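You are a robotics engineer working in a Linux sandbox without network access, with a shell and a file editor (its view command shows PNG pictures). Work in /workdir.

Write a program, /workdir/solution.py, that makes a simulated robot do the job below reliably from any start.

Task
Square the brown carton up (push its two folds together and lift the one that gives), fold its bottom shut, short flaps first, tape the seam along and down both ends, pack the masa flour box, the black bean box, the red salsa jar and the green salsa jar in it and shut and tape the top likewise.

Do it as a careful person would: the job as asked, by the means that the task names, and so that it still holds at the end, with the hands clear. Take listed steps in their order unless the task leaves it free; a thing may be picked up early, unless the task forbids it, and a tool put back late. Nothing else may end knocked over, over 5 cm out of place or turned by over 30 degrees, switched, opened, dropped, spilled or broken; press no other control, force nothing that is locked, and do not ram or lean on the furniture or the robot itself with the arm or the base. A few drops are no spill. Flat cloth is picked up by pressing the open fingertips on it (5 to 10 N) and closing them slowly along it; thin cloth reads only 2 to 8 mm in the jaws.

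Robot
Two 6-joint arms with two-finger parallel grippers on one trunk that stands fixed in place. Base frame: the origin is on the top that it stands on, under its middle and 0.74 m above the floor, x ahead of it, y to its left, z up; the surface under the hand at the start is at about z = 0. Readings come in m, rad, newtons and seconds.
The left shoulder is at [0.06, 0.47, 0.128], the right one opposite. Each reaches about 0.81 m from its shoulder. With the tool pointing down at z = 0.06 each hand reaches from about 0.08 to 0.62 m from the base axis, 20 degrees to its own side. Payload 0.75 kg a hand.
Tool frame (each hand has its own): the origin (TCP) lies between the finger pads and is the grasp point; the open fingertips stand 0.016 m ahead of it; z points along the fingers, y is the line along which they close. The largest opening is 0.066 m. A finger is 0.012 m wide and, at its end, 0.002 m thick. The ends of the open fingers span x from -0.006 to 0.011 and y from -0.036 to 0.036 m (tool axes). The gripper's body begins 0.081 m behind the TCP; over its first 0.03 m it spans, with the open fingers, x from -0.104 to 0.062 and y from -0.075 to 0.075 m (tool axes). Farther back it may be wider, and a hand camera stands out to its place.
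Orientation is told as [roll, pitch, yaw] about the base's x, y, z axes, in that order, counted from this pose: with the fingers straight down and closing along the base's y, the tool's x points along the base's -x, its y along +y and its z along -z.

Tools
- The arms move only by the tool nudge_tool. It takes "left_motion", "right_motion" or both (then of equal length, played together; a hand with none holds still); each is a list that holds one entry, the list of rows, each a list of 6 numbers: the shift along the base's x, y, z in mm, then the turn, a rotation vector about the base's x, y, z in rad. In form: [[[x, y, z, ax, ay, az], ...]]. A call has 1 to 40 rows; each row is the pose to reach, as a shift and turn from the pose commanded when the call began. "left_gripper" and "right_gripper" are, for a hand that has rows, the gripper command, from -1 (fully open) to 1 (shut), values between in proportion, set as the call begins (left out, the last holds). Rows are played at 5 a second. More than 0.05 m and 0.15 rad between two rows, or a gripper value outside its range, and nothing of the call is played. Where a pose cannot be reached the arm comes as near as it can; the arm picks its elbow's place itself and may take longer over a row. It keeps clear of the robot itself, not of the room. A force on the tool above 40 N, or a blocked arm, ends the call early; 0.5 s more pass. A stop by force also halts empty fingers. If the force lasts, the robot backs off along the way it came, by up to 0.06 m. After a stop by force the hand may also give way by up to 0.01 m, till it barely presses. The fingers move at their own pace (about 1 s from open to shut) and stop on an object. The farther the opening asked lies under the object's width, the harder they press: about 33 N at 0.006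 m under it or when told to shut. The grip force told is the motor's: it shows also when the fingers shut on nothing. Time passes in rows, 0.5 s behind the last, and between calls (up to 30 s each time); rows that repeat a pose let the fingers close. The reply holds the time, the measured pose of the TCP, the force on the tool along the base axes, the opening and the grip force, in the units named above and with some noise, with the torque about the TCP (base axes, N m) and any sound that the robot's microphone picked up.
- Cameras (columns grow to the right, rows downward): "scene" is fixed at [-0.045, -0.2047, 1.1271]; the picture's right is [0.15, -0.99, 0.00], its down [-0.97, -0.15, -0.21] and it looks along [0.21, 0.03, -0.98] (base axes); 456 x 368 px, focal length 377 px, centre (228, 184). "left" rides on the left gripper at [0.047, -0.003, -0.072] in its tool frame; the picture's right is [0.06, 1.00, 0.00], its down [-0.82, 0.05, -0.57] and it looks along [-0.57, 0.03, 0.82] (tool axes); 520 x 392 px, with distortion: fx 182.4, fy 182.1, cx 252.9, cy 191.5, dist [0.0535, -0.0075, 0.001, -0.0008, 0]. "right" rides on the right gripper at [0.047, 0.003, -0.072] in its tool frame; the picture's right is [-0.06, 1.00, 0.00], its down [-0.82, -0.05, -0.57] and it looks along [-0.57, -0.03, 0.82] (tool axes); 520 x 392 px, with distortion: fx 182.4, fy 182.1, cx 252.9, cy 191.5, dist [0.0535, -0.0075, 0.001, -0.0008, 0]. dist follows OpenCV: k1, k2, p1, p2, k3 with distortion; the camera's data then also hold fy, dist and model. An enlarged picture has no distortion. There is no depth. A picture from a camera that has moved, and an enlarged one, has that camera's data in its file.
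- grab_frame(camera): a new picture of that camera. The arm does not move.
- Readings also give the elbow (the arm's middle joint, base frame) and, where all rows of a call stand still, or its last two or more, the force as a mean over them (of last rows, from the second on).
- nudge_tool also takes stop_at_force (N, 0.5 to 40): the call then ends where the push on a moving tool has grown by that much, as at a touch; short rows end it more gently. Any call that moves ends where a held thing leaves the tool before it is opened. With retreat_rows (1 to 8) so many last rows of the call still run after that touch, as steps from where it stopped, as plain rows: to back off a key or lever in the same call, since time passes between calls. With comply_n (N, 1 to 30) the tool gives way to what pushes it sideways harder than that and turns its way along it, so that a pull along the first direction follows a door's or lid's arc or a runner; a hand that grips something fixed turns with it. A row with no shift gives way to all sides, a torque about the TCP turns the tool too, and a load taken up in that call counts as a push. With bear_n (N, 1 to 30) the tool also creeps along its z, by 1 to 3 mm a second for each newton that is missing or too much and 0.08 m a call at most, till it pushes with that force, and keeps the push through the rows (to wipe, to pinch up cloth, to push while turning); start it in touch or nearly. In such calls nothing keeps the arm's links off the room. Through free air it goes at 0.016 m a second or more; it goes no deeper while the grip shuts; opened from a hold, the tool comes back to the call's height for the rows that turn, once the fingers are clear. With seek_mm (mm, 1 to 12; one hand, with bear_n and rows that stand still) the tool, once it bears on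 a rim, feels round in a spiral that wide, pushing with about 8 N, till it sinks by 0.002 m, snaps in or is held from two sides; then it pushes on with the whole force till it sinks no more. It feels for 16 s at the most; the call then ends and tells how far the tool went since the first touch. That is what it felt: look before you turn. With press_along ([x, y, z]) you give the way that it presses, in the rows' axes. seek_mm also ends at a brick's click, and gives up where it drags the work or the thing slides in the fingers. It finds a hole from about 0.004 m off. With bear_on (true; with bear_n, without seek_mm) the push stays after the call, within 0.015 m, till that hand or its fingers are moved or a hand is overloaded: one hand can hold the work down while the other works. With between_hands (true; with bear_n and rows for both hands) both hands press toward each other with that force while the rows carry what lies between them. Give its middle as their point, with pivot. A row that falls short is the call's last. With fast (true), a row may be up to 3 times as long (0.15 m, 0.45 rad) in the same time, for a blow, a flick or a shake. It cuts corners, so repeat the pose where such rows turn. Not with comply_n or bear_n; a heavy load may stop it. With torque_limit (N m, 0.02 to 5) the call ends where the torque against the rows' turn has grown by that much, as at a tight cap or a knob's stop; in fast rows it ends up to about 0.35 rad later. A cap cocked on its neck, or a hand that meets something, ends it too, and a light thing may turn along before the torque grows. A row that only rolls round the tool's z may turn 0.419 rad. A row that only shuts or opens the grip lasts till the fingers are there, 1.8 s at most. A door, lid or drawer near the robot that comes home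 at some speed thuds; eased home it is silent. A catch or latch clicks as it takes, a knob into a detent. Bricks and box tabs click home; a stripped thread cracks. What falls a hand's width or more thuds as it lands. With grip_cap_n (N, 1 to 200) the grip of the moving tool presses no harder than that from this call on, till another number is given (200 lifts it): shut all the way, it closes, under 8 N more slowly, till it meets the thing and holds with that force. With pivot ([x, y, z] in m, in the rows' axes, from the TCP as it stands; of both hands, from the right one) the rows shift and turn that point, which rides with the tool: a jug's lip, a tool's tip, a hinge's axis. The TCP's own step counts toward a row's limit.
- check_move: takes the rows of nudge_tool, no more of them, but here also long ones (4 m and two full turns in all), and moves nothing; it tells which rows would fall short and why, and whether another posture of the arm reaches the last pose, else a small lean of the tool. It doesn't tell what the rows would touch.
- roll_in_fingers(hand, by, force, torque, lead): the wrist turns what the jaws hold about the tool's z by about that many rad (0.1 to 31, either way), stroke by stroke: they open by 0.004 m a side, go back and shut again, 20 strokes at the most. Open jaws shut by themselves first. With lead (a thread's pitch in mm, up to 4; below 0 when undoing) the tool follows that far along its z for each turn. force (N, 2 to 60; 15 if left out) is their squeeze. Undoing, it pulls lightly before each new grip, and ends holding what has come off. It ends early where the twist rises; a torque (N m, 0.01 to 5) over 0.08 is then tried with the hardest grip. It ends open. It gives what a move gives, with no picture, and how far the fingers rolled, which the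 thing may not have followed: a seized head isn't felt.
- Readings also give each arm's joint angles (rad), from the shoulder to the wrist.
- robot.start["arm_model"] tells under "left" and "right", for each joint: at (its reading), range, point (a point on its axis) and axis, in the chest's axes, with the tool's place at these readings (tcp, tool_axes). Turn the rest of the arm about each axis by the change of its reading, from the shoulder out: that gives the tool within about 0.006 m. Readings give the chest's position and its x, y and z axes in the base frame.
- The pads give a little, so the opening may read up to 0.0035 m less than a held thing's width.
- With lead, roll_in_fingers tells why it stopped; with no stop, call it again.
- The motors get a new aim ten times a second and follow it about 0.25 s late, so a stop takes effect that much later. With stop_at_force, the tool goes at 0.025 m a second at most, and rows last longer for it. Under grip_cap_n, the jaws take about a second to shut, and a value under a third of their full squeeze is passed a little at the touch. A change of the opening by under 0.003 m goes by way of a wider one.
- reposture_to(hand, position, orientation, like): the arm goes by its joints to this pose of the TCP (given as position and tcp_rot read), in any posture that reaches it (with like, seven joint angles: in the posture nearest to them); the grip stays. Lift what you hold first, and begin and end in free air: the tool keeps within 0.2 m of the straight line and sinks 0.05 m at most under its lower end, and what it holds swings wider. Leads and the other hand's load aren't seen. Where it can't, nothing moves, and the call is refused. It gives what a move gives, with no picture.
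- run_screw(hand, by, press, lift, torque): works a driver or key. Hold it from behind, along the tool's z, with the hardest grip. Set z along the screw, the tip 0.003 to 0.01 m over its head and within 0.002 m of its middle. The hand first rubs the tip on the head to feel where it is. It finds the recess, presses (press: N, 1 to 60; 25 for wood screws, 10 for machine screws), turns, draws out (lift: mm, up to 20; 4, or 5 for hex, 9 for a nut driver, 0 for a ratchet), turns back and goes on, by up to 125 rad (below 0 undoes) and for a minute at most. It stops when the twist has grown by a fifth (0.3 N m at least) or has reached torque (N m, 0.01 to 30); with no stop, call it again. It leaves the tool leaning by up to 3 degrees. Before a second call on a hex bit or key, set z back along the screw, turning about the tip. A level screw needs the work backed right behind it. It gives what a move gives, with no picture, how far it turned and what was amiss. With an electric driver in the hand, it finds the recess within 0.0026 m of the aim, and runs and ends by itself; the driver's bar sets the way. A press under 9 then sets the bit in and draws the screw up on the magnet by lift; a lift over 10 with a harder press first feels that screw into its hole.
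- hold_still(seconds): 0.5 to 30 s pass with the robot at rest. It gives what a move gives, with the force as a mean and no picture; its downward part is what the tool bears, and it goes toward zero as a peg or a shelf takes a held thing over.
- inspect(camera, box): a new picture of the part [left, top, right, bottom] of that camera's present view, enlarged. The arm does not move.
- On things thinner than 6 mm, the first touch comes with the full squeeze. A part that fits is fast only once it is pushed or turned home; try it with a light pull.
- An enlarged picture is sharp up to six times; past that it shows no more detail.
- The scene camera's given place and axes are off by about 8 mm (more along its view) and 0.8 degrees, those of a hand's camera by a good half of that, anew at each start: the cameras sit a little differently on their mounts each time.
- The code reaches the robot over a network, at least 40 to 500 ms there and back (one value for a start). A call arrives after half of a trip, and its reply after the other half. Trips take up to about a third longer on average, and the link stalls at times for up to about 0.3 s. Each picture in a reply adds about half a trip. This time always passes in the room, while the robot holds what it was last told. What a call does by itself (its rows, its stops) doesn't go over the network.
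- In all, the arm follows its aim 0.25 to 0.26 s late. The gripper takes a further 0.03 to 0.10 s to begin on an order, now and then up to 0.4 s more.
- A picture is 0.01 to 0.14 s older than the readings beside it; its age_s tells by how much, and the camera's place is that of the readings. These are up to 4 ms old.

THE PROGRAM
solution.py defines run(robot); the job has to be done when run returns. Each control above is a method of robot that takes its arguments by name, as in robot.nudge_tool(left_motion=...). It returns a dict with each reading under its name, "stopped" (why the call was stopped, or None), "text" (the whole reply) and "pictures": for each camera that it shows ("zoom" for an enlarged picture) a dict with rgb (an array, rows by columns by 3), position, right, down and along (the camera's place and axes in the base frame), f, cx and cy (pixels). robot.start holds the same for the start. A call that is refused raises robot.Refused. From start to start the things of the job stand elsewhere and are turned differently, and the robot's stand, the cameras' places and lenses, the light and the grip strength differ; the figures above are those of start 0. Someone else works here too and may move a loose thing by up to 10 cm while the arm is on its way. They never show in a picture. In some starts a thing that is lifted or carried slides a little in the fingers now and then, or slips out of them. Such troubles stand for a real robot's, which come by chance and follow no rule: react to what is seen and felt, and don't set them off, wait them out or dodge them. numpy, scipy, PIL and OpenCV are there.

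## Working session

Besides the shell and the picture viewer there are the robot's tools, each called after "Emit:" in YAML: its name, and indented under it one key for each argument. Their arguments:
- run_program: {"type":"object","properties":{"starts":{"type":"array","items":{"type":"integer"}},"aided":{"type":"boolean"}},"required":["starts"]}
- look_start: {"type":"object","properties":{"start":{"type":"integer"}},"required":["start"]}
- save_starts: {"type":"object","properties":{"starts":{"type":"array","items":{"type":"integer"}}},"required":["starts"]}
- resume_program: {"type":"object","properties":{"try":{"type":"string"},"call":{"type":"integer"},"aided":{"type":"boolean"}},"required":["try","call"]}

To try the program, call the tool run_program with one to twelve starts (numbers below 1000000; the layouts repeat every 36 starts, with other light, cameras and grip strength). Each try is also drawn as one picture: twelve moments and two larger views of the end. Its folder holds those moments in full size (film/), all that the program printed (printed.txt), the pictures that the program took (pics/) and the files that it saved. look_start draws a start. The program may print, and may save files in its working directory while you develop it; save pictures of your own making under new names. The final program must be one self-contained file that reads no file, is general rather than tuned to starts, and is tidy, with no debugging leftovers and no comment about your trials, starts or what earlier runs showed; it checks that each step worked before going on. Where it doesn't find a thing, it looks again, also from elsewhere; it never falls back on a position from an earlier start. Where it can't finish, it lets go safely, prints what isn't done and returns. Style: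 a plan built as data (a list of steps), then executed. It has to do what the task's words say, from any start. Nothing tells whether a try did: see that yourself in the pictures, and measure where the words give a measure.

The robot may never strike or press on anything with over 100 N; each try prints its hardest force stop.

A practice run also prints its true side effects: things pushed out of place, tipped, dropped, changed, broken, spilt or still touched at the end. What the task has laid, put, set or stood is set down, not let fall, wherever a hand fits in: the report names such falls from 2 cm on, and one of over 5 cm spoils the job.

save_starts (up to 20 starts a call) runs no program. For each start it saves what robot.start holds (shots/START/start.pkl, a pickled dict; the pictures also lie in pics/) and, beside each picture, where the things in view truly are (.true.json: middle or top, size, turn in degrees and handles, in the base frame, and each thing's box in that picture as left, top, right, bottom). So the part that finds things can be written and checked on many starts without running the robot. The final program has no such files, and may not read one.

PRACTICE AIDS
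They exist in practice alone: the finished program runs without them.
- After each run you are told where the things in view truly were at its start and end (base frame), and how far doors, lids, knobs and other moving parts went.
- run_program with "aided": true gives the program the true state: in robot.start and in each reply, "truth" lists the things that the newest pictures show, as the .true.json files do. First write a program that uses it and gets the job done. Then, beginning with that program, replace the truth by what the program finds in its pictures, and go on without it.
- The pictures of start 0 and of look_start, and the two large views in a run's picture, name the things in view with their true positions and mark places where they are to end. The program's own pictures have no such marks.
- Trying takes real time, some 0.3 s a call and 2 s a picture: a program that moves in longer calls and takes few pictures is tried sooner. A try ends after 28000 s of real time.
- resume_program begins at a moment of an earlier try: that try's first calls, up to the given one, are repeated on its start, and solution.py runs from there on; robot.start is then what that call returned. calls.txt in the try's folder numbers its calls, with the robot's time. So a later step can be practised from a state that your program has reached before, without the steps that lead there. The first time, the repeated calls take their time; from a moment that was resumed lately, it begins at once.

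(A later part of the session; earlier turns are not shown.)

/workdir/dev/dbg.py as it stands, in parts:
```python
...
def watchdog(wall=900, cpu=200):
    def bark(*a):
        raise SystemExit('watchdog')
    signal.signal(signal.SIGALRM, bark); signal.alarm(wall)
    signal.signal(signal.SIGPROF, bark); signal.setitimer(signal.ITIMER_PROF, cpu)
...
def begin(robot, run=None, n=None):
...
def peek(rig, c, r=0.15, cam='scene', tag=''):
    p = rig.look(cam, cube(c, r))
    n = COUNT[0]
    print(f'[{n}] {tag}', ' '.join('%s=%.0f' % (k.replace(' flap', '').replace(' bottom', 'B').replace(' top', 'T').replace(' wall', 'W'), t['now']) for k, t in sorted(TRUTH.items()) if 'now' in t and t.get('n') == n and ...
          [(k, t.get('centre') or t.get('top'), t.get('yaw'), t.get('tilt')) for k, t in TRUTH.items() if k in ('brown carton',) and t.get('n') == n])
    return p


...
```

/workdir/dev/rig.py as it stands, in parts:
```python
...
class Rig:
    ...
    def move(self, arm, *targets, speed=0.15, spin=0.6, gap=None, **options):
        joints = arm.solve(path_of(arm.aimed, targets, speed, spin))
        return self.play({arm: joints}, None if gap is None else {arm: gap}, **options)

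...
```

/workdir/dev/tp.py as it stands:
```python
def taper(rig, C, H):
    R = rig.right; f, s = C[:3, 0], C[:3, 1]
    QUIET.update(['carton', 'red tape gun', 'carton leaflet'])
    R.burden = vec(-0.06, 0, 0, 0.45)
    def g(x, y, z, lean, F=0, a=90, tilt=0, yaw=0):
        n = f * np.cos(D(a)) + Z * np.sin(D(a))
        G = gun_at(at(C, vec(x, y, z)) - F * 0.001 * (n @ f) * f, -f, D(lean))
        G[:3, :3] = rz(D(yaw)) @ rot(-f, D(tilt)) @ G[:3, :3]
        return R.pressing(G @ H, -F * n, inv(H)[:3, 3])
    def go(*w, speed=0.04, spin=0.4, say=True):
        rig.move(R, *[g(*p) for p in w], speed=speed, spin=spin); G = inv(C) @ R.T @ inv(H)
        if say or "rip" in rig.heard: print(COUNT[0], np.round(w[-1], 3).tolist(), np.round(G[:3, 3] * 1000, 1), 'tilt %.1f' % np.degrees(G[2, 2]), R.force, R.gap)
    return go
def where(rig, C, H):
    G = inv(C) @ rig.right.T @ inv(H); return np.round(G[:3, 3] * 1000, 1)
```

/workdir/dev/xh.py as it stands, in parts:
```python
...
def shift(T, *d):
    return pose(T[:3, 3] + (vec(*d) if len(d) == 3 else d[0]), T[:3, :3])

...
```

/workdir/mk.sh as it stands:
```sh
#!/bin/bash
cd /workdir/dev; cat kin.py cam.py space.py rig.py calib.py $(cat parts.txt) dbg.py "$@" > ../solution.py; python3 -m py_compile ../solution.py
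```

```bash
cd /workdir; cat dev/calib.py dev/dbg.py dev/xh.py dev/e13.py dev/e9.py dev/e14.py dev/e19.py dev/e20.py
```

```text
def twist(x):
    return pose(x[:3], Rot.from_rotvec(x[3:6]).as_matrix())


def corners(middle, half):
    return np.asarray(middle) + np.array([[i, j, k] for i in (-1, 1) for j in (-1, 1) for k in (-1, 1)]) * half


def grey(rgb):
    return cv2.cvtColor(rgb, cv2.COLOR_RGB2GRAY)


def sheet_map(camera, sheet, size, scale):
    """For each cell of a grid on the plane `sheet`, the pixel that shows it."""
    u, v = np.meshgrid(np.arange(size[0]), np.arange(size[1]))
    grid = np.stack([(u - size[0] / 2) / scale, (v - size[1] / 2) / scale, u * 0], -1)
    return camera.project(at(sheet, grid)).astype(np.float32)


def flatten_on(camera, px):
    return grey(cv2.remap(camera.rgb, px[..., 0], px[..., 1], cv2.INTER_CUBIC))


def match_sheets(a, b):
    """The homography between two flattened views, with the matches that bear it out."""
    sift = cv2.SIFT_create(contrastThreshold=0.02)
    (ka, da), (kb, db) = (sift.detectAndCompute(cv2.normalize(g, None, 0, 255, cv2.NORM_MINMAX), None) for g in (a, b))
    if min(len(ka), len(kb)) < 10:
        return None
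    pairs = [m for m, n in cv2.BFMatcher().knnMatch(da, db, k=2) if m.distance < 0.82 * n.distance]
    if len(pairs) < 10:
        return None
    pa, pb = np.float32([ka[m.queryIdx].pt for m in pairs]), np.float32([kb[m.trainIdx].pt for m in pairs])
    H, good = cv2.findHomography(pa, pb, cv2.RANSAC, 3)
    if H is None or good.sum() < 10 or not 0.3 < np.linalg.det(H[:2, :2]) < 3:
        return None
    return H, pa[good[:, 0] > 0], pb[good[:, 0] > 0]


def sample(field, points):
    points = np.asarray(points, np.float32)
    return np.stack([map_coordinates(field[..., k], points.T[::-1], order=1) for k in range(field.shape[-1])], -1)


def triangulate(cameras, pixels):
    A, b = 0, 0
    for camera, px in zip(cameras, pixels):
        d = camera.rays(px)
        across = np.eye(3) - d[..., :, None] * d[..., None, :]
        A, b = A + across, b + across @ camera.T[:3, 3]
    return np.linalg.solve(A, b[..., None])[..., 0]


def sheet_pose(middle, normal):
    right = unit(np.cross(Z, normal))
    return pose(middle, np.column_stack([right, np.cross(-normal, right), -normal]))


def locate_sheet(scene, views, guess):
    """The leaflet's plane, from what the scene camera and the hand views see of it."""
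    maps = [sheet_map(c, guess, (900, 640), 1000) for c in [scene] + views]
    flats = [flatten_on(c, m) for c, m in zip([scene] + views, maps)]
    middles, normals = [], []
    for view, px, flat in zip(views, maps[1:], flats[1:]):
        found = match_sheets(flats[0], flat)
        if found and len(found[1]) >= 15:
            P = triangulate((scene, view), (sample(maps[0], found[1]), sample(px, found[2])))
            normal = np.linalg.svd(P - P.mean(0), full_matrices=False)[2][2]
            normals.append(normal * np.sign(normal[2]))
            middles.append(P)
    if not middles:
        return None
    return sheet_pose(np.percentile(np.vstack(middles), [3, 97], axis=0).mean(0), unit(np.median(normals, 0)))


def track_sheet(scene, views, sheet):
    """Marks of the leaflet: their scene pixels and, for each view, which of them it shows and where."""
    size = (640, 480)
    maps = [sheet_map(c, sheet, size, 1300) for c in [scene] + views]
    flats = [flatten_on(c, m) for c, m in zip([scene] + views, maps)]
    model = cv2.GaussianBlur(flats[0].astype(np.float32), (0, 0), 1.5)
    marks = cv2.goodFeaturesToTrack(model[50:-50, 50:-50], 160, 0.03, 17)[:, 0].astype(int) + 50
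    seen = []
    for view, px, flat in zip(views, maps[1:], flats[1:]):
        found, ids, places = match_sheets(flats[0], flat), [], []
        if found:
            px = cv2.warpPerspective(px, found[0], size, flags=cv2.INTER_LINEAR | cv2.WARP_INVERSE_MAP)
            image = cv2.GaussianBlur(flatten_on(view, px).astype(np.float32), (0, 0), 1.5)
            for j, (u, v) in enumerate(marks):
                patch = image[v - 22:v + 23, u - 22:u + 23]
                s = cv2.matchTemplate(patch, model[v - 16:v + 17, u - 16:u + 17], cv2.TM_CCOEFF_NORMED)
                b, a = np.unravel_index(s.argmax(), s.shape)
                if s.max() > 0.85 and 0 < min(a, b) and max(a, b) < 12 and patch.min() > 5:
                    da = (s[b, a - 1] - s[b, a + 1]) / 2 / (s[b, a - 1] - 2 * s[b, a] + s[b, a + 1] - 1e-9)
                    db = (s[b - 1, a] - s[b + 1, a]) / 2 / (s[b - 1, a] - 2 * s[b, a] + s[b + 1, a] - 1e-9)
                    ids.append(j)
                    places.append((u + a - 6 + da, v + b - 6 + db))
        seen.append((ids, sample(px, places)) if len(ids) >= 12 else None)
    return maps[0][marks[:, 1], marks[:, 0]], seen


def adjust(rig, scene, shots, sheet):
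    """Fits the joints' zero errors and the cameras' mounts to the views of the leaflet."""
    marks, seen = track_sheet(scene, [view for _, _, view in shots], sheet)
    rays = scene.local_rays(marks)
    used = [(arm, fk(arm.side, raw), raw, view) + s for (arm, raw, view), s in zip(shots, seen) if s]
    spread = np.r_[[0.008] * 3, [0.01] * 3, 1, 1, 1, np.tile(np.r_[[0.03] * 6, [0.003] * 3, [0.005] * 3], 2)]
    first = {'left': 9, 'right': 21}

    def places(x):
        S, L = scene.T @ twist(x[:6]), sheet @ twist(vec(0, 0, x[6], x[7], x[8], 0))
        d = rays @ S[:3, :3].T
        return S[:3, 3] + d * ((L[:3, 3] - S[:3, 3]) @ L[:3, 2] / (d @ L[:3, 2]))[:, None]

    def misfit(x):
        P, out = places(x), []
        for arm, told, raw, view, ids, px in used:
            k, mount = first[arm.side], rig.mounts[arm.side]
            T = fk(arm.side, raw + x[k:k + 6]) @ mount @ twist(x[k + 6:k + 12]) @ inv(told @ mount) @ view.told
            out.append(((view.project(P[ids], T) - px) * 182 / view.K[0, 0] * 4 / np.sqrt(len(ids))).ravel())
        return np.concatenate(out + [x / spread * 0.08])

    if min(sum(u[0] is arm for u in used) for arm in rig.arms.values()) < 4:
        return None
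    fit = least_squares(misfit, np.zeros(33), loss='soft_l1', f_scale=0.2, x_scale=spread.clip(0, 0.03), max_nfev=25)
    return fit.x, np.median(abs(fit.fun)), places(fit.x)[np.unique(np.concatenate([u[4] for u in used]))], len(used)


# Where the hand stands, how it is rolled about its line of sight, and how far that line lies off the camera's axis.
VIEWS = {
    'right': [((0.24, -0.30, 0.30), 0.0, -0.35), ((0.24, -0.42, 0.17), 0.5, 0.40), ((0.30, -0.20, 0.24), -0.4, 0.40),
              ((0.30, -0.05, 0.16), 0.5, 0.35), ((0.20, -0.10, 0.17), -0.5, -0.30), ((0.19, -0.22, 0.14), 0.1, 0.30),
              ((0.20, -0.38, 0.26), -0.3, -0.25)],
    'left': [((0.30, 0.18, 0.24), 0.0, -0.30), ((0.28, 0.02, 0.17), 0.4, -0.30), ((0.24, -0.08, 0.18), -0.5, 0.30),
             ((0.20, -0.02, 0.26), 0.5, 0.35), ((0.17, 0.12, 0.15), -0.4, -0.25), ((0.33, 0.08, 0.14), 0.0, 0.35),
             ((0.26, 0.24, 0.15), 0.5, 0.30)]}
REST = {'left': vec(-0.55, -0.55, 1.95, 0, 1.55, 0), 'right': vec(0.35, -0.75, 2.1, 0, 1.6, 0)}


def view_pose(point, target, roll, off):
    sight = unit(target - vec(*point) - 0.06 * Z)
    return pose(point, aim(sight, rot(sight, roll) @ -Z) @ ry(0.607 - off))


def calibrate(rig):
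    """Learns the true hand and camera poses by looking at the leaflet from many postures."""
    sheet = sheet_pose(vec(0.54, -0.28, 0.13), unit(vec(-2, 0, 1)))
    shots, scene = [], None
    rig.swing({rig.left: REST['left'], rig.right: REST['right']})
    for arm in (rig.right, rig.left):
        for i, (point, roll, off) in enumerate(VIEWS[arm.side]):
            if i == 0 and scene is None:
                scene = rig.look('scene', at(sheet, corners(np.zeros(3), vec(0.32, 0.22, 0.04))))
            q = ik(arm.side, view_pose(point, sheet[:3, 3], roll, off))
            if margin(q) < 0.08:
                continue
            rig.swing({arm: [q, q]})
            around = at(sheet, corners(np.zeros(3), vec(0.26, 0.18, 0))) if arm is rig.left else None
            shots.append((arm, arm.raw, rig.look(arm.side, around)))
            if arm is rig.right and i in (2, 6):
                found = locate_sheet(scene, [s[2] for s in shots], sheet)
                sheet = sheet if found is None else found
        rig.swing({arm: REST[arm.side]})
    scene = rig.look('scene', at(sheet, corners(np.zeros(3), vec(0.23, 0.17, 0))))
    result = adjust(rig, scene, shots, sheet)
    if result is None or result[1] > 0.2:
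        raise Trouble('the leaflet could not be matched for the calibration')
    x, _, rig.leaflet, _ = result
    rig.scene.T = scene.T @ twist(x[:6]) @ inv(scene.T) @ rig.scene.T
    for arm, k in ((rig.left, 9), (rig.right, 21)):
        arm.offset, arm.lens = x[k:k + 6], twist(x[k + 6:k + 12])
        arm.goal = arm.goal + arm.offset
    return result


import pickle, os, time, signal, traceback
np.set_printoptions(precision=4, suppress=True, linewidth=170)


def watchdog(wall=900, cpu=200):
    def bark(*a):
        raise SystemExit('watchdog')
    signal.signal(signal.SIGALRM, bark); signal.alarm(wall)
    signal.signal(signal.SIGPROF, bark); signal.setitimer(signal.ITIMER_PROF, cpu)
watchdog()

TRUTH, COUNT, LOG = {}, [0], []
_call = Rig.call
def _logged(self, name, **args):
    COUNT[0] += 1
    r = _call(self, name, **args)
    for t in r.get('truth') or []:
        TRUTH[t['name'].replace('brown carton ', '')] = dict(t, n=COUNT[0])
    if name != 'nudge_tool' and 'heard' in r.get('text', ''): print('   !!', COUNT[0], name, [l for l in r['text'].split('\n') if 'heard' in l])
    if name == 'nudge_tool':
        odd = [l for l in r['text'].split('\n') if not l.startswith(('left_', 'right_', 'chest', 'clock')) and 'joints allow' not in l and 'stops so far' not in l]
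        if odd or r['stopped']:
            print('   !!', COUNT[0], odd)
        LOG.append({a.side: (a.goal.copy(), a.q, a.lean.copy(), 0, a.force) for a in self.arms.values() if a.side + '_motion' in args})
    return r
Rig.call = _logged

def flatten(o):
    if isinstance(o, Arm): return ('@arm', o.side)
    if isinstance(o, Rig): return ('@rig',)
    if type(o).__module__ == Rig.__module__ and hasattr(o, '__dict__') and not callable(o):
        return ('@obj', type(o).__name__, {k: flatten(v) for k, v in o.__dict__.items()})
    if isinstance(o, dict): return {k: flatten(v) for k, v in o.items()}
    if isinstance(o, list): return [flatten(v) for v in o]
    return o

def inflate(o, rig):
    if isinstance(o, tuple) and o and isinstance(o[0], str):
        if o[0] == '@arm': return rig.arms[o[1]]
        if o[0] == '@rig': return rig
        if o[0] == '@obj':
            x = globals()[o[1]].__new__(globals()[o[1]]); x.__dict__.update(inflate(o[2], rig)); return x
    if isinstance(o, dict): return {k: inflate(v, rig) for k, v in o.items()}
    if isinstance(o, list): return [inflate(v, rig) for v in o]
    return o

def save(rig, name=None, extra=None):
    d = dict(arms={s: a.__dict__ for s, a in rig.arms.items()}, n=COUNT[0], truth=TRUTH, extra=flatten(extra),
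             rig=flatten({k: v for k, v in rig.__dict__.items() if k not in ('robot', 'arms', 'left', 'right')}))
    pickle.dump(d, open('ck%d.pkl' % COUNT[0], 'wb'))
    pickle.dump(LOG, open('log.pkl', 'wb'))
    print('## saved', name or '', 'call', COUNT[0])

def begin(robot, run=None, n=None):
    for t in robot.start.get('truth') or []:
        TRUTH[t['name'].replace('brown carton ', '')] = t
    if run is None:
        return Rig(robot), None
    import glob
    d = pickle.load(open(glob.glob('/workdir/runs/%03d_*/ck%d.pkl' % (run, n))[0], 'rb'))
    rig = Rig.__new__(Rig); rig.robot = robot; rig.arms = {}
    for s in SIDES:
        rig.arms[s] = Arm.__new__(Arm); rig.arms[s].__dict__.update(dict(load=None, trim=np.zeros(6), burden=np.zeros(4), anchored=False), **d['arms'][s])
    rig.left, rig.right = rig.arms['left'], rig.arms['right']
    rig.boxes = dict(FIXTURES)
    rig.__dict__.update(inflate(d['rig'], rig)); COUNT[0] = d['n']
    TRUTH.update({**d['truth'], **TRUTH})
    return rig, inflate(d['extra'], rig)

def show(a, tag=''):
    M, C = a.T, a.aimed
    print(f'[{COUNT[0]}] {tag} {a.side} p', M[:3, 3], 'err', np.round((M[:3, 3] - C[:3, 3]) * 1000, 1), np.round(np.degrees(rotvec(M[:3, :3] @ C[:3, :3].T)), 1), 'F', a.force, 'gap', a.gap, a.squeeze)

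def cube(c, r):
    return np.asarray(c) + np.array([[i, j, k] for i in (-1, 1) for j in (-1, 1) for k in (-1, 1)]) * r

def peek(rig, c, r=0.15, cam='scene', tag=''):
    p = rig.look(cam, cube(c, r))
    n = COUNT[0]
    print(f'[{n}] {tag}', ' '.join('%s=%.0f' % (k.replace(' flap', '').replace(' bottom', 'B').replace(' top', 'T').replace(' wall', 'W'), t['now']) for k, t in sorted(TRUTH.items()) if 'now' in t and t.get('n') == n and abs(t['now']) > 1.5),
          [(k, t.get('centre') or t.get('top'), t.get('yaw'), t.get('tilt')) for k, t in TRUTH.items() if k in ('brown carton',) and t.get('n') == n])
    return p


_play = Rig.play
QUIET = set()
def _checked(self, joints, gaps=None, **options):
    for a, js in joints.items():
        sp = self.space(a)
        o = self.other(a)
        worst = np.full(len(sp.names) + 1, 9.0)
        for i, q in enumerate(js):
            if o in joints: sp.other = balls(o.side, joints[o][min(i, len(joints[o]) - 1)], o.load)
            worst = np.minimum(worst, sp.gaps(q))
            if os.environ.get('V'): print('      ', a.side[0], np.round(fk(a.side, q)[:3, 3], 3), np.round(q, 2), {n: round(w * 1000) for n, w in zip(sp.names + ['arm'], sp.gaps(q)) if w < 0.005 and n not in QUIET})
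        bad = {n: round(w * 1000) for n, w in zip(sp.names + ['arm'], worst) if w < (0.005 if n != 'table' else -0.003) and n not in QUIET}
        if bad: print('   ~~', COUNT[0] + 1, a.side, bad)
    return _play(self, joints, gaps, **options)
Rig.play = _checked
DRY = 'dry' in os.getcwd()


def down(p, yaw=0.0):
    return pose(p, rz(yaw) @ DOWN)

def hand(p, z, back):
    return pose(p, aim(z, back))

def best_yaw(arm, p, yaw, any_yaw=False):
    out = np.arctan2(*(p - SHOULDER[arm.side])[1::-1])
    return out if any_yaw else out + wrap(2 * (yaw - out)) / 2

def shift(T, *d):
    return pose(T[:3, 3] + (vec(*d) if len(d) == 3 else d[0]), T[:3, :3])

def carry(rig, arm, p, yaw, to, yaw2, jar):
    p, to = vec(p[0], p[1], 0.052), vec(to[0], to[1], 0.052)
    A, B = down(p, best_yaw(arm, p, yaw, jar)), down(to, best_yaw(arm, to, yaw2, jar))
    rig.swing({arm: shift(A, 0, 0, 0.07)}, {arm: OPEN}); rig.settle(arm)
    rig.move(arm, A); show(arm, 'at')
    rig.grip(arm, 0); show(arm, 'grip')
    rig.move(arm, shift(A, 0, 0, 0.085))
    rig.swing({arm: shift(B, 0, 0, 0.085)})
    rig.move(arm, B); show(arm, 'put')
    rig.grip(arm, OPEN)
    rig.move(arm, shift(B, 0, 0, 0.07))

def tip(p, R):
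    return pose(p - R[:, 2] * 0.016, R)

def gun_truth():
    g = TRUTH['red tape gun']
    h = np.array(g['handles'][0]); c = np.array(g['centre'])
    yaw = np.radians(g['yaw']); R = rz(yaw)
    return pose(vec(c[0], c[1], 0.03) + R @ vec(0.141, -0.055, 0), R)

def gun_at(p, t, lean):
    """Gun frame with roller centre p, travel t, handle leaning forward by lean from the vertical."""
    a = -(Z * np.cos(lean) + t * np.sin(lean)); k = np.cross(Z, t)
    return pose(p, np.column_stack([a, np.cross(k, a), k]))

def gun_grip(alpha, a, k=-0.006):
    return hand(vec(a, 0.037, k), vec(np.cos(alpha), 0, -np.sin(alpha)), -Z)

def gun_in_hand(arm, nsign=None):
    """Gun frame from the truth's two points and the pinch axis."""
    g = TRUTH['red tape gun']; h = np.array(g['handles'][0]); c = np.array(g['centre'])
    n = arm.T[:3, 1] * np.sign(arm.T[:3, 1] @ (c - h) if nsign is None else nsign)
    d = c - h; a = unit(d - n * (d @ n))
    pitch = np.arctan2(d @ n, np.linalg.norm(d - n * (d @ n))) - np.arctan2(0.018, 0.093)
    R = np.column_stack([a, n, np.cross(a, n)])
    G = pose(h - R @ vec(-0.234, 0.037, 0), R)
    H = inv(G) @ arm.T
    print('  gun: roller', G[:3, 3], 'grip at', H[:3, 3], 'alpha %.1f pitch %.1f' % (np.degrees(np.arctan2(-H[2, 2], H[0, 2])), np.degrees(pitch)), 'gap', arm.gap)
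    return G, H

def watch(rig, arm, eye, target, up=Z):
    """Puts the hand camera at eye, looking at target."""
    sight = unit(np.asarray(target) - eye)
    R = aim(sight, up) @ ry(0.607 - 0.3)
    rig.travel(arm, pose(eye - R @ vec(0.047, 0, -0.072), R))

def lying():
    """lf, direction to the right fold, wall angle: from the truth."""
    c = TRUTH.get('brown carton'); w = TRUTH['left wall']
    ax = -unit(np.array(w['axis']) * vec(1, 1, 0)); u = np.cross(ax, Z)
    p = np.array(w['pivot']); th = np.radians(w['now'])
    return p * vec(1, 1, 0) - u * 0.15 * np.cos(th), u, w['now']

def nose(p, R, d):
    """Hand pose whose fingertips' corner that leads along d is at p."""
    c = max((R @ vec(x, 0, 0.016) for x in (-0.006, 0.011)), key=lambda c: c @ d)
    return pose(p - c, R)

def el(d, e):
    return aim(d * np.cos(np.radians(e)) - Z * np.sin(np.radians(e)), -d * np.sin(np.radians(e)) - Z * np.cos(np.radians(e)))

def tips(p, R):
    return pose(p - R @ vec(0.0035, 0, 0.017), R)

def finger(p, R, d, gap=OPEN):
    """Hand pose with the tip of the finger on the side of d at p."""
    return pose(p - R @ vec(0.0035, np.sign(R[:, 1] @ d) * (gap / 2 + 0.001), 0.017), R)

def carton_truth():
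    """Frame at the walls' middle: x from the right wall to the left, z toward the top flaps."""
    g = lambda k: np.array(TRUTH[k]['centre'])
    l, r = g('left wall'), g('right wall')
    u = unit(l - r); h = np.array(TRUTH['left wall']['axis']) * -1.0; h = unit(h - u * (h @ u))
    return pose((l + r) / 2, np.column_stack([u, np.cross(h, u), h]))

def clamp_pose(c, d, roll, half, tilt=0.0):
    """Hand that points along d at the wall `half` before c; roll 0 has the camera below."""
    R = aim(d, -Z); axis = d * np.sign(d[1])
    R = rot(axis, roll) @ R @ ry(tilt)
    return tips(c - d * half, R)

def truth_boxes(rig):
    for k in ('masa flour box', 'black bean box', 'red salsa jar', 'green salsa jar', 'red tape gun', 'carton leaflet'):
        if k in TRUTH:
            t = TRUTH[k]
            rig.boxes[k] = (pose(t['centre'], rz(np.radians(t['yaw']))), np.array(t['size']) / 2)
D = np.radians
def toward(d, e): return el(d, e)
def on_wall(p, R, d):
    return tips(p - d * 0.005 * abs(R[:, 0] @ d), R)
def heading(a): return vec(np.cos(a), np.sin(a), 0)
def swept(C, d, half, z, a, r, off=0.0, thick=0.003):
    a = D(a); d = C[:3, :3] @ d
    return C[:3, 3] + z * Z - d * half + r * (Z * np.cos(a) + d * np.sin(a)) + thick * (Z * np.sin(a) - d * np.cos(a)) + off * np.cross(Z, d)
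def upright_truth():
    g = lambda k: np.array(TRUTH[k]['centre'])
    K = carton_truth(); u = K[:3, 0] * np.sign(K[0, 0])
    return pose(K[:3, 3], rz(np.arctan2(u[1], u[0])))
def clamped(c, yaw, roll, half, skew=0.0):
    u = heading(yaw)
    return [on_wall(c - d * half, rz(skew) @ rot(u, roll) @ aim(d, -Z), d) for d in (-u, u)]
def mover(rig):
    def go(*pairs, **k): rig.move_both([p[0] for p in pairs], [p[1] for p in pairs], **k); show(rig.left); show(rig.right)
    return go
def both_to(rig, way, gaps=(None, None), order=(0, 1)):
    for i in order: rig.travel((rig.left, rig.right)[i], *[w[i] for w in way], gap=gaps[i])
def truth_or(c, yaw): return pose(c, rz(yaw)) if DRY else upright_truth()
def run(robot):
    watchdog(600)
    rig, _ = begin(robot, 9, 118)
    L, R = rig.left, rig.right
    C = vec(0.25, 0.03, 0.06)
    peek(rig, C, 0.2)
    lf, w, th = lying(); print(lf, w, th)
    rf = lf + 0.36 * w; hinge = lf + 0.21 * w
    def arc(r, a):
        a = np.radians(a)
        return hinge + 0.0037 * Z + r * (w * np.cos(a) + Z * np.sin(a))
    def edge(d, e): return aim(d * np.cos(np.radians(e)) - Z * np.sin(np.radians(e)), np.cross(w, Z))
    RL, RR = edge(w, 45), edge(-w, 60)
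    l = lambda p: finger(p, RL, -w, 0.012); r = lambda p: finger(p, RR, w)
    rig.swing({L: l(lf - 0.025 * w + 0.05 * Z), R: r(rf + 0.025 * w + 0.05 * Z)}, {L: 0.012}); rig.settle(L, R)
    rig.move_both([l(lf - 0.012 * w + 0.003 * Z)], [r(rf + 0.012 * w + 0.009 * Z)]); rig.settle(L, R, within=0.0007); show(L); show(R)
    rig.move_both([l(lf + 0.004 * w + 0.003 * Z)], [r(rf - 0.005 * w + 0.009 * Z)], speed=0.03); show(L); show(R)
    rig.look('left', cube(lf, 0.015)); rig.look('right', cube(rf, 0.015))
    for a in (8, 14, 20, 26, 35):
        rig.move(R, r(arc(0.145, a)), speed=0.05); show(R)
        peek(rig, C, 0.2)
    if TRUTH['left wall']['now'] < 10 and 'dry' not in os.getcwd(): return
    rig.move(R, r(arc(0.145, 45)), r(arc(0.143, 60)), r(arc(0.14, 70)), r(arc(0.134, 80)), r(arc(0.12, 88)), r(arc(0.113, 93)), speed=0.05); show(R); show(L)
    peek(rig, C, 0.2)
    save(rig)
    rig.move(L, shift(L.aimed, -0.12 * w + 0.01 * Z))
    peek(rig, C, 0.2)
    def press(a): return r(arc(0.15 - 0.036 / np.sin(np.radians(a)), a) + 0.003 * w)
    rig.move(R, press(105), press(115), press(125), speed=0.05); show(R)
    peek(rig, C, 0.2)
    rig.move(R, press(115), press(105), r(arc(0.14, 90)), r(arc(0.17, 70)), r(arc(0.19, 50)), speed=0.08)
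    peek(rig, C, 0.2)
    rig.call('hold_still', seconds=5)
    peek(rig, C, 0.2)
    print(lying())
    save(rig)
def run(robot):
    watchdog(600)
    rig, _ = begin(robot, 24, 148)
    L, R = rig.left, rig.right; go = mover(rig)
    truth_boxes(rig)
    C = carton_truth(); c, u = C[:3, 3], C[:3, 0]; yaw = np.arctan2(u[1], u[0])
    rig.boxes['carton'] = (C, vec(0.118, 0.078, 0.126))
    spot = vec(0.24, 0.0, 0.127); y1 = D(80); y2 = D(15)
    way = [clamped(c + 0.02 * Z, yaw, 0, 0.145), clamped(c + 0.005 * Z, yaw, 0, 0.13), clamped(c + 0.005 * Z, yaw, 0, 0.102),
           clamped(c + 0.09 * Z, yaw, 0, 0.102)] + [clamped(spot + 0.045 * Z, y1, D(r), 0.102) for r in (30, 60, 90)] + [clamped(spot, y1, D(90), 0.102), clamped(spot, y1, D(90), 0.14)]
    C = pose(spot, rz(y1))
    def flaps(a, e, r=0.05): return [tips(swept(C, d, 0.105, 0.047, a, r, thick=0.005), el(C[:3, :3] @ d, e)) for d in (-X, X)]
    crease = [flaps(-40, 25)] + [flaps(a, 35 + 0.2 * a) for a in np.linspace(-10, 105, 9)]
    both_to(rig, way + crease, (OPEN, OPEN), (1, 0))
    QUIET.add('carton')
    go(way[1]); rig.settle(L, R)
    go(way[2], speed=0.04)
    go(*way[3:-2], speed=0.1)
    go(*way[-2:], speed=0.05)
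    peek(rig, spot, 0.2)
    go(*crease[:2]); go(*crease[2:], speed=0.08); peek(rig, spot, 0.2)
    way = [clamped(spot, y1, D(90), 0.135), clamped(spot, y1, D(90), 0.102)] + [clamped(spot + 0.012 * Z, y1 + (y2 - y1) * s, D(90), 0.102, D(35) * s) for s in np.linspace(0, 1, 7)] + [clamped(spot, y2, D(90), 0.102, D(35)), clamped(spot, y2, D(90), 0.13, D(35))]
    go(*crease[::-1], way[0]); peek(rig, spot, 0.2)
    go(way[1], speed=0.04); go(*way[2:-2], speed=0.1); go(*way[-2:], speed=0.05)
    peek(rig, spot, 0.2)
    C = truth_or(spot, y2); print(C)
    rig.boxes['carton'] = (C, vec(0.108, 0.078, 0.126))
    save(rig, extra=C)
    shut(rig, C)

def shut(rig, C):
    L, R = rig.left, rig.right; go = mover(rig); spot = C[:3, 3]
    f, s = C[:3, 0], C[:3, 1]
    def near(a, r, tilt, side, up=0): return finger(swept(C, X, 0.105, 0.047, a, r, thick=0.003 + 0.007 * np.cos(D(a))) - side * s + up * Z, el(s, 90 - tilt), -f)
    def far(a, r, tilt, side, up=0): return finger(swept(C, -X, 0.105, 0.047, a, r, thick=0.003 + 0.001 * np.cos(D(a))) + side * s + up * Z, el(-s, 90 - tilt), -f)
    way = [(far(-12, 0.058, 24, 0, 0.035), near(-12, 0.058, 24, 0, 0.035))]
    for a, rl, rr, tilt, side in ((-12, 58, 58, 24, 0), (0, 58, 58, 24, 0), (15, 56, 58, 24, 0), (30, 54, 58, 24, 0), (45, 50, 58, 22, 0), (60, 45, 58, 14, 12), (75, 38, 58, 5, 22), (90, 32, 58, 0, 25)):
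        way.append((far(a, rl / 1000, tilt, side / 1000 * 1.5), near(a, rr / 1000, tilt, side / 1000 * 0.8)))
    way += [(far(96, 0.032, 0, 0.038), near(88, 0.071, 0, 0.02)), (far(96, 0.032, 0, 0.038), near(95, 0.071, 0, 0.02))]
    both_to(rig, way)
    go(way[1]); rig.settle(L, R)
    go(*way[2:7], speed=0.06); peek(rig, spot + 0.05 * Z, 0.17)
    go(*way[7:], speed=0.06); peek(rig, spot + 0.05 * Z, 0.17)
    rig.move(L, shift(L.aimed, 0.03 * Z + 0.02 * f), far(0, 0.07, 15, 0.038, 0.02)); peek(rig, spot + 0.05 * Z, 0.17)
    save(rig, extra=C)
    def long(d, a, r, along, e=35, up=0): return tips(swept(C, d, 0.075, 0.051, a, r) + along * f + up * Z - 0.004 * (C[:3, :3] @ d) * np.cos(D(a)), el(C[:3, :3] @ d, e))
    way = [long(-Y, a, 0.055 - 0.00015 * a, 0.02, 19) for a in np.linspace(-30, 92, 12)]
    rig.travel(L, *way)
    rig.move(L, *way[1:7], speed=0.06); show(R); show(L); peek(rig, spot + 0.05 * Z, 0.17)
    rig.move(L, *way[7:], speed=0.06); show(R); show(L); peek(rig, spot + 0.05 * Z, 0.17)
    save(rig, extra=C)
def side_grip(a=-0.175, k=-0.004): return hand(vec(a, 0.037, k), -Z, -X)
def raised(G, angle, up=0.0):
    edge = at(G, vec(0.012, 0, -0.029)); Rn = rot(G[:3, 1], angle)
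    return pose(edge + Rn @ (G[:3, 3] - edge) + up * Z, Rn @ G[:3, :3])
def shut(rig, C):
    L, R = rig.left, rig.right; go = mover(rig); spot = C[:3, 3]
    f, s = C[:3, 0], C[:3, 1]
    pk = lambda: peek(rig, spot + 0.05 * Z, 0.17)
    def far(a, up=0): return finger(swept(C, -X, 0.105, 0.046, a, 0.069, thick=0.001) + 0.02 * s + up * Z, el(-s, 90), f)
    def near(a, up=0): return finger(swept(C, X, 0.105, 0.046, a, 0.035, thick=0.001) - 0.038 * s + up * Z, el(s, 90), f)
    way = [(far(40, 0.03), shift(near(30, 0.04), -0.02 * f)), (far(42), near(35)), (far(55), near(55)), (far(70), near(75, -0.002)), (far(82), near(96, -0.006)), (far(90, -0.014), near(96, -0.008))]
    both_to(rig, way)
    go(way[1]); rig.settle(L, R)
    go(*way[2:], speed=0.05); pk()
    rig.move(R, near(55), shift(near(35, 0.045), -0.012 * f)); pk()
    rig.move(L, far(90, -0.026), speed=0.05); show(L)
    def long(d, a, r, along, e=35, up=0): return tips(swept(C, d, 0.075, 0.05, a, r, thick=0.004) + along * f + up * Z, el(C[:3, :3] @ d, e))
    way = [long(Y, a, np.interp(a, (45, 90), (0.064, 0.05)), 0.0, 18) for a in np.linspace(-25, 102, 12)]
    rig.travel(R, *way)
    for w in (way[1:5], way[5:7], way[7:]):
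        rig.move(R, *w, speed=0.06); show(R); show(L); pk()
    save(rig, extra=C)
    rig.move(L, shift(L.aimed, 0.06 * Z), shift(L.aimed, 0.125 * Z + 0.03 * s))
    brace = lambda out: on_wall(at(C, vec(0, -0.078 - out, 0.025)), el(s, 15), s)
    rig.move(R, shift(R.aimed, 0.035 * Z - 0.02 * s), shift(R.aimed, 0.04 * Z - 0.08 * s), brace(0.02), brace(0)); show(R); pk()
    way = [long(-Y, a, 0.058, 0.0, 60) for a in np.linspace(-30, 102, 12)]
    rig.travel(L, shift(way[0], 0.04 * Z), *way)
    rig.move(L, *way[:7], speed=0.06); show(R); show(L); pk()
    rig.move(L, *way[7:], speed=0.06); show(R); show(L); pk()
    rig.move(L, *way[-2:5:-1], shift(way[6], 0.04 * Z))
    rig.move(R, brace(0.05)); pk()
    save(rig, extra=C)
    C = truth_or(spot, D(16)); f, s = C[:3, 0], C[:3, 1]
    Rs = aim(-Z * np.cos(D(7)) + f * np.sin(D(7)), f)
    way = [tips(at(C, vec(-0.055, 0, 0.053 + h)), Rs) for h in (0.07, 0.05, -0.016)]
    rig.travel(L, *way); rig.settle(L)
    rig.move(L, *way[1:], speed=0.05); show(L); pk()
    save(rig, extra=C)
def fetch(rig, C):
    L, R = rig.left, rig.right; f, s = C[:3, 0], C[:3, 1]
    G = gun_truth(); H = side_grip()
    way = [shift(G @ H, 0.07 * Z), G @ H] + [raised(G, D(a), 0.001) @ H for a in range(15, 61, 15)] + [shift(raised(G, D(65), 0.04), 0, 0.04, 0) @ H, shift(raised(G, D(90), 0.1), 0, 0.25, 0) @ H]
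    work = [gun_at(at(C, vec(0.12, -0.1, 0.08)), -f, D(-5)) @ H]
    rig.travel(R, *way, *work, gap=0.05); rig.settle(R)
    rig.move(R, way[1], speed=0.08); rig.grip(R, 0); show(R)
    R.burden = vec(-0.06, 0, 0, 0.3)
    rig.move(R, *way[2:], *work, speed=0.1); show(R)
    peek(rig, R.T[:3, 3] - 0.05 * Z, 0.2)
    return gun_in_hand(R)[1]
def run(robot):
    watchdog(600)
    rig, C = begin(robot, 32, 168)
    truth_boxes(rig); QUIET.add('carton'); QUIET.add('red tape gun')
    shut(rig, C)
    H = fetch(rig, C)
    save(rig, extra=(truth_or(C[:3, 3], D(16)), H))
```

Emit:
resume_program:
  try: "051_start0"
  call: 258
  aided: true

```text
start 0: the program ran to its end; ended at 533 s after 12 calls; force stops 0; side effects: kit gun is still touched; picture: runs/052_start0/film.png
truly, at the start (base frame, m): masa flour box middle [0.235, 0.176, 0.038], turned 149.0 degrees; brown carton inside top [0.012, -0.191, 0.079], turned -89.0 degrees; black bean box middle [0.312, -0.132, 0.033], turned 86.0 degrees; red salsa jar middle [0.41, 0.084, 0.036], turned 130.0 degrees; green salsa jar middle [0.223, -0.033, 0.036], turned 179.0 degrees; red tape gun middle [0.328, -0.435, 0.029], turned -87.0 degrees; brown carton back top flap middle [0.147, -0.339, 0.011], turned to 0.0 degrees (shut 90.0, open 0.0); brown carton back wall middle [0.058, -0.34, 0.011], turned to 178.0 degrees (shut 90.0, open 0.0); brown carton front top flap middle [0.145, -0.189, 0.002], turned to 0.0 degrees (shut 90.0, open 0.0); brown carton left top flap middle [0.141, -0.159, 0.008], turned to 0.0 degrees (shut 90.0, open 0.0); brown carton back bottom flap middle [-0.031, -0.341, 0.011], turned to 0.0 degrees (shut 90.0, open 0.0); carton leaflet middle [0.603, -0.216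, 0.133], turned -76.0 degrees; brown carton left wall middle [0.056, -0.16, 0.008], turned to 2.0 degrees (shut 90.0, open 0.0)
truly, at the end (base frame, m): brown carton middle [0.223, 0.075, 0.127], turned -164.0 degrees; masa flour box middle [0.387, 0.669, 0.038], turned 178.0 degrees; brown carton inside top [0.245, 0.002, 0.171], turned -164.0 degrees; black bean box middle [0.423, 0.371, 0.033], turned -179.0 degrees; red salsa jar middle [0.423, 0.58, 0.036], turned -166.0 degrees; green salsa jar middle [0.437, 0.475, 0.036], turned -109.0 degrees; red tape gun middle [0.258, -0.144, 0.367], turned -146.0 degrees; brown carton front bottom flap middle [0.234, 0.039, 0.177], turned to 90.2 degrees (shut 90.0, open 0.0); brown carton right bottom flap middle [0.179, -0.018, 0.173], turned to 89.9 degrees (shut 90.0, open 0.0); brown carton left bottom flap middle [0.311, 0.021, 0.173], turned to 89.9 degrees (shut 90.0, open 0.0); brown carton right wall middle [0.143, -0.029, 0.127], turned to 89.9 degrees (shut 90.0, open 0.0); brown carton back bottom flap middle [0.256, -0.035, 0.177], turned to 90.2 degrees (shut 90.0, open 0.0); brown carton right top flap middle [0.143, -0.029, 0.042], turned to 0.1 degrees (shut 90.0, open 0.0); brown carton back wall middle [0.267, -0.072, 0.127], turned to 90.1 degrees (shut 90.0, open 0.0); brown carton back top flap middle [0.267, -0.071, 0.038], turned to 1.1 degrees (shut 90.0, open 0.0)
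truly, parts that move: brown carton back top flap turns from 90 (shut) to 0 (open) degrees: 0 at the start, 0 to 1.6 on the way, 1.1 at the end; brown carton back wall turns from 90 (shut) to 0 (open) degrees: 178 at the start, 90 to 178 on the way, 90.1 at the end; brown carton front top flap turns from 90 (shut) to 0 (open) degrees: 0 at the start, 0 to 0 on the way, 0 at the end; brown carton left top flap turns from 90 (shut) to 0 (open) degrees: 0 at the start, 0 to 0 on the way, 0 at the end; brown carton back bottom flap turns from 90 (shut) to 0 (open) degrees: 0 at the start, 0 to 90.3 on the way, 90.2 at the end; brown carton left wall turns from 90 (shut) to 0 (open) degrees: 2 at the start, 2 to 89.9 on the way, 89.9 at the end; brown carton right bottom flap turns from 90 (shut) to 0 (open) degrees: 89.4 at the start, 89.4 to 90 on the way, 89.9 at the end; brown carton front bottom flap turns from 90 (shut) to 0 (open) degrees: 85.3 at the start, 85.3 to 90.3 on the way, 90.2 at the end
  gun: roller [ 0.1224 -0.1424  0.1806] grip at [-0.1756  0.0364 -0.0082] alpha 89.7 pitch -2.7 gap 0.022
259 [-0.079, 0.0, 0.09, 0.0] [-77.2  -2.   89.7] tilt 0.2 [-4.4 -7.  -8.5] 0.022
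   !! 261 ['heard: rip']
261 [-0.079, 0.0, 0.066, 0.0, 5.0, 90.0, -2.0] [-78.4  -0.7  64.6] tilt -1.7 [-0.1  0.6  4.2] 0.0219
   !! 265 ['heard: rip']
265 [-0.096, 0.0, 0.066, 0.0, 5.0, 90.0, -2.0] [-94.2  -1.3  64.7] tilt -1.7 [1.2 0.2 4.2] 0.0219
   !! 269 ['heard: snap']
269 [-0.08, -0.14, 0.1, 0.0] [ -79.4 -141.3  100.7] tilt 0.4 [ 6.   5.  -3.6] 0.0219
[270]  backB=90 backW=90 frontB=90 leftB=90 rightB=90 rightW=90 [('brown carton', [0.223, 0.075, 0.127], -164.0, 90)]
```

```bash
cd /workdir; ls runs/052_start0/pics; ./mont.py last '*zoom*' 3 520
```

```text
312_zoom.json
312_zoom.png
316_zoom.json
316_zoom.png
317_zoom.json
317_zoom.png
320_zoom.json
320_zoom.png
321_zoom.json
321_zoom.png
325_zoom.json
325_zoom.png
/workdir/runs/052_start0 6
```

View /workdir/tmp/m.png

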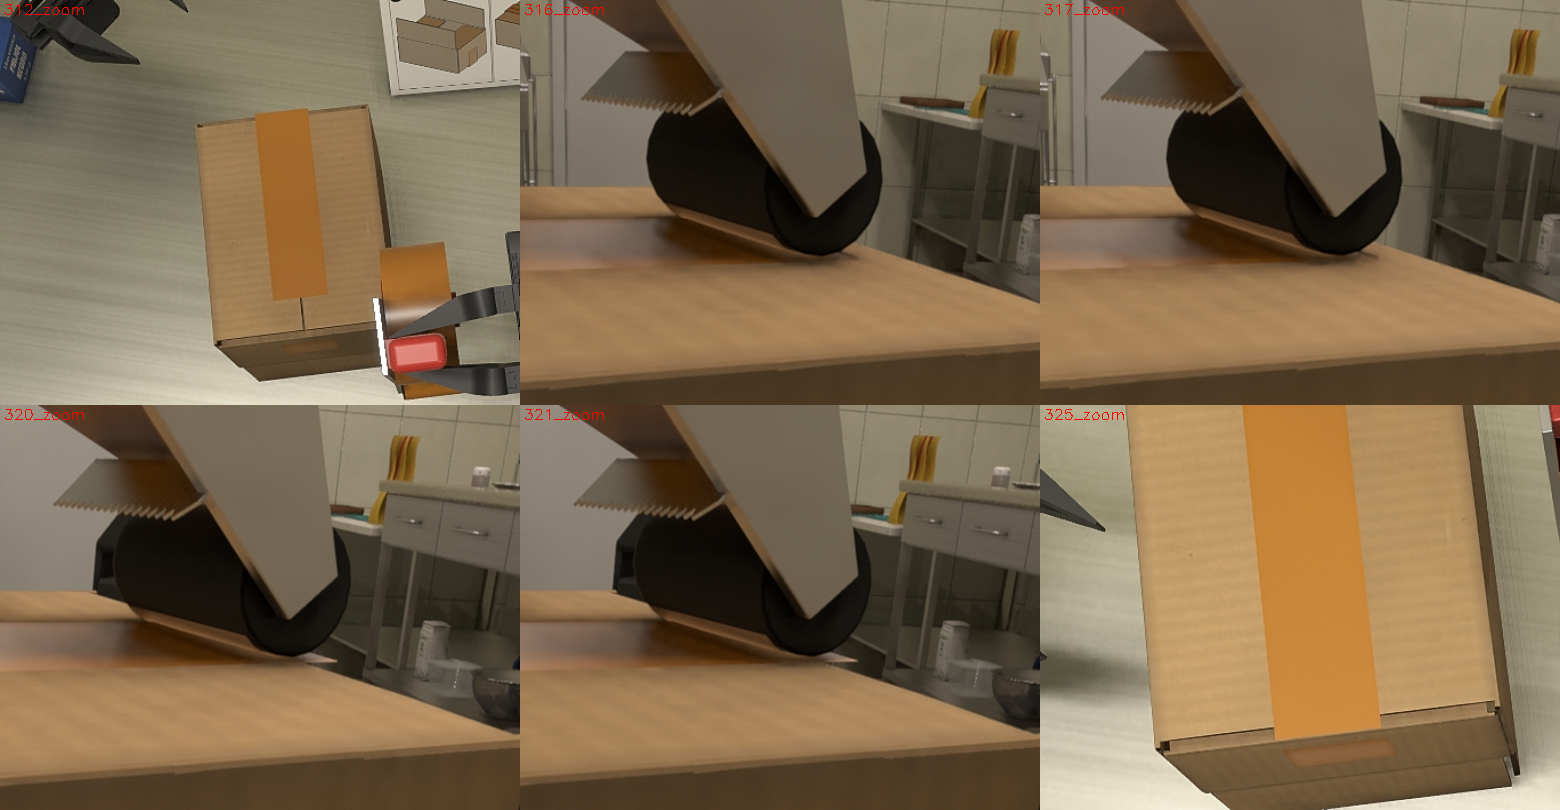

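```bash
cd /workdir/dev; cat > e28.py <<'EOF'
def run(robot):
    watchdog(800)
    rig, (C, H) = begin(robot, 51, 230)
    L, R = rig.left, rig.right; f, s = C[:3, 0], C[:3, 1]; spot = C[:3, 3]
    go = taper(rig, C, H); z = 0.066
    T = L.aimed
    rig.move(L, shift(T, 0.03 * Z), speed=0.05)
    rig.move(L, shift(L.aimed, 0.03 * Z + 0.01 * s), shift(L.aimed, 0.07 * Z + 0.2 * s))
    def snap(x): go((x, 0, 0.085, 0), (x, -0.13, 0.1, 0), speed=0.12, say=False)
    snap(0.022)
    peek(rig, spot + 0.05 * Z, 0.13)
    def sweep(x, ways, lift=False):
        w = ways[0]
        go((x, w[0], z + 0.015, 0, 0, 90) + w[2:], speed=0.12, say=False)
        for w in ways:
            if lift: go((x, w[0], z + 0.005, 0, 0, 90) + w[2:], say=False)
            go((x, w[0], z, 0, w[1], 90) + w[2:], say=False)
            if 'rip' in rig.heard: break
        else: print('no rip', x)
        snap(x)
    sweep(-0.096, [(0, 5, t) for t in np.arange(6, -5, -1.0)])
    sweep(-0.079, [(0, 5, t) for t in np.arange(-8, 3, 1.0)])
    sweep(-0.061, [(y, 5, -2) for y in np.arange(0.032, -0.005, -0.004)], True)
    sweep(-0.044, [(y, 5, -2) for y in np.arange(-0.032, 0.005, 0.004)], True)
    sweep(-0.026, [(0, F, -2) for F in np.arange(-1, 6, 0.5)])
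    sweep(-0.009, [(0, 5, -2, a) for a in np.arange(-24, 1, 4)], True)
    peek(rig, spot + 0.05 * Z, 0.13)
EOF
../mk.sh xh.py e13.py e19.py tp.py e28.py; ../dry.py | tail -20
```

```text
 
dry run OK, calls 337
```

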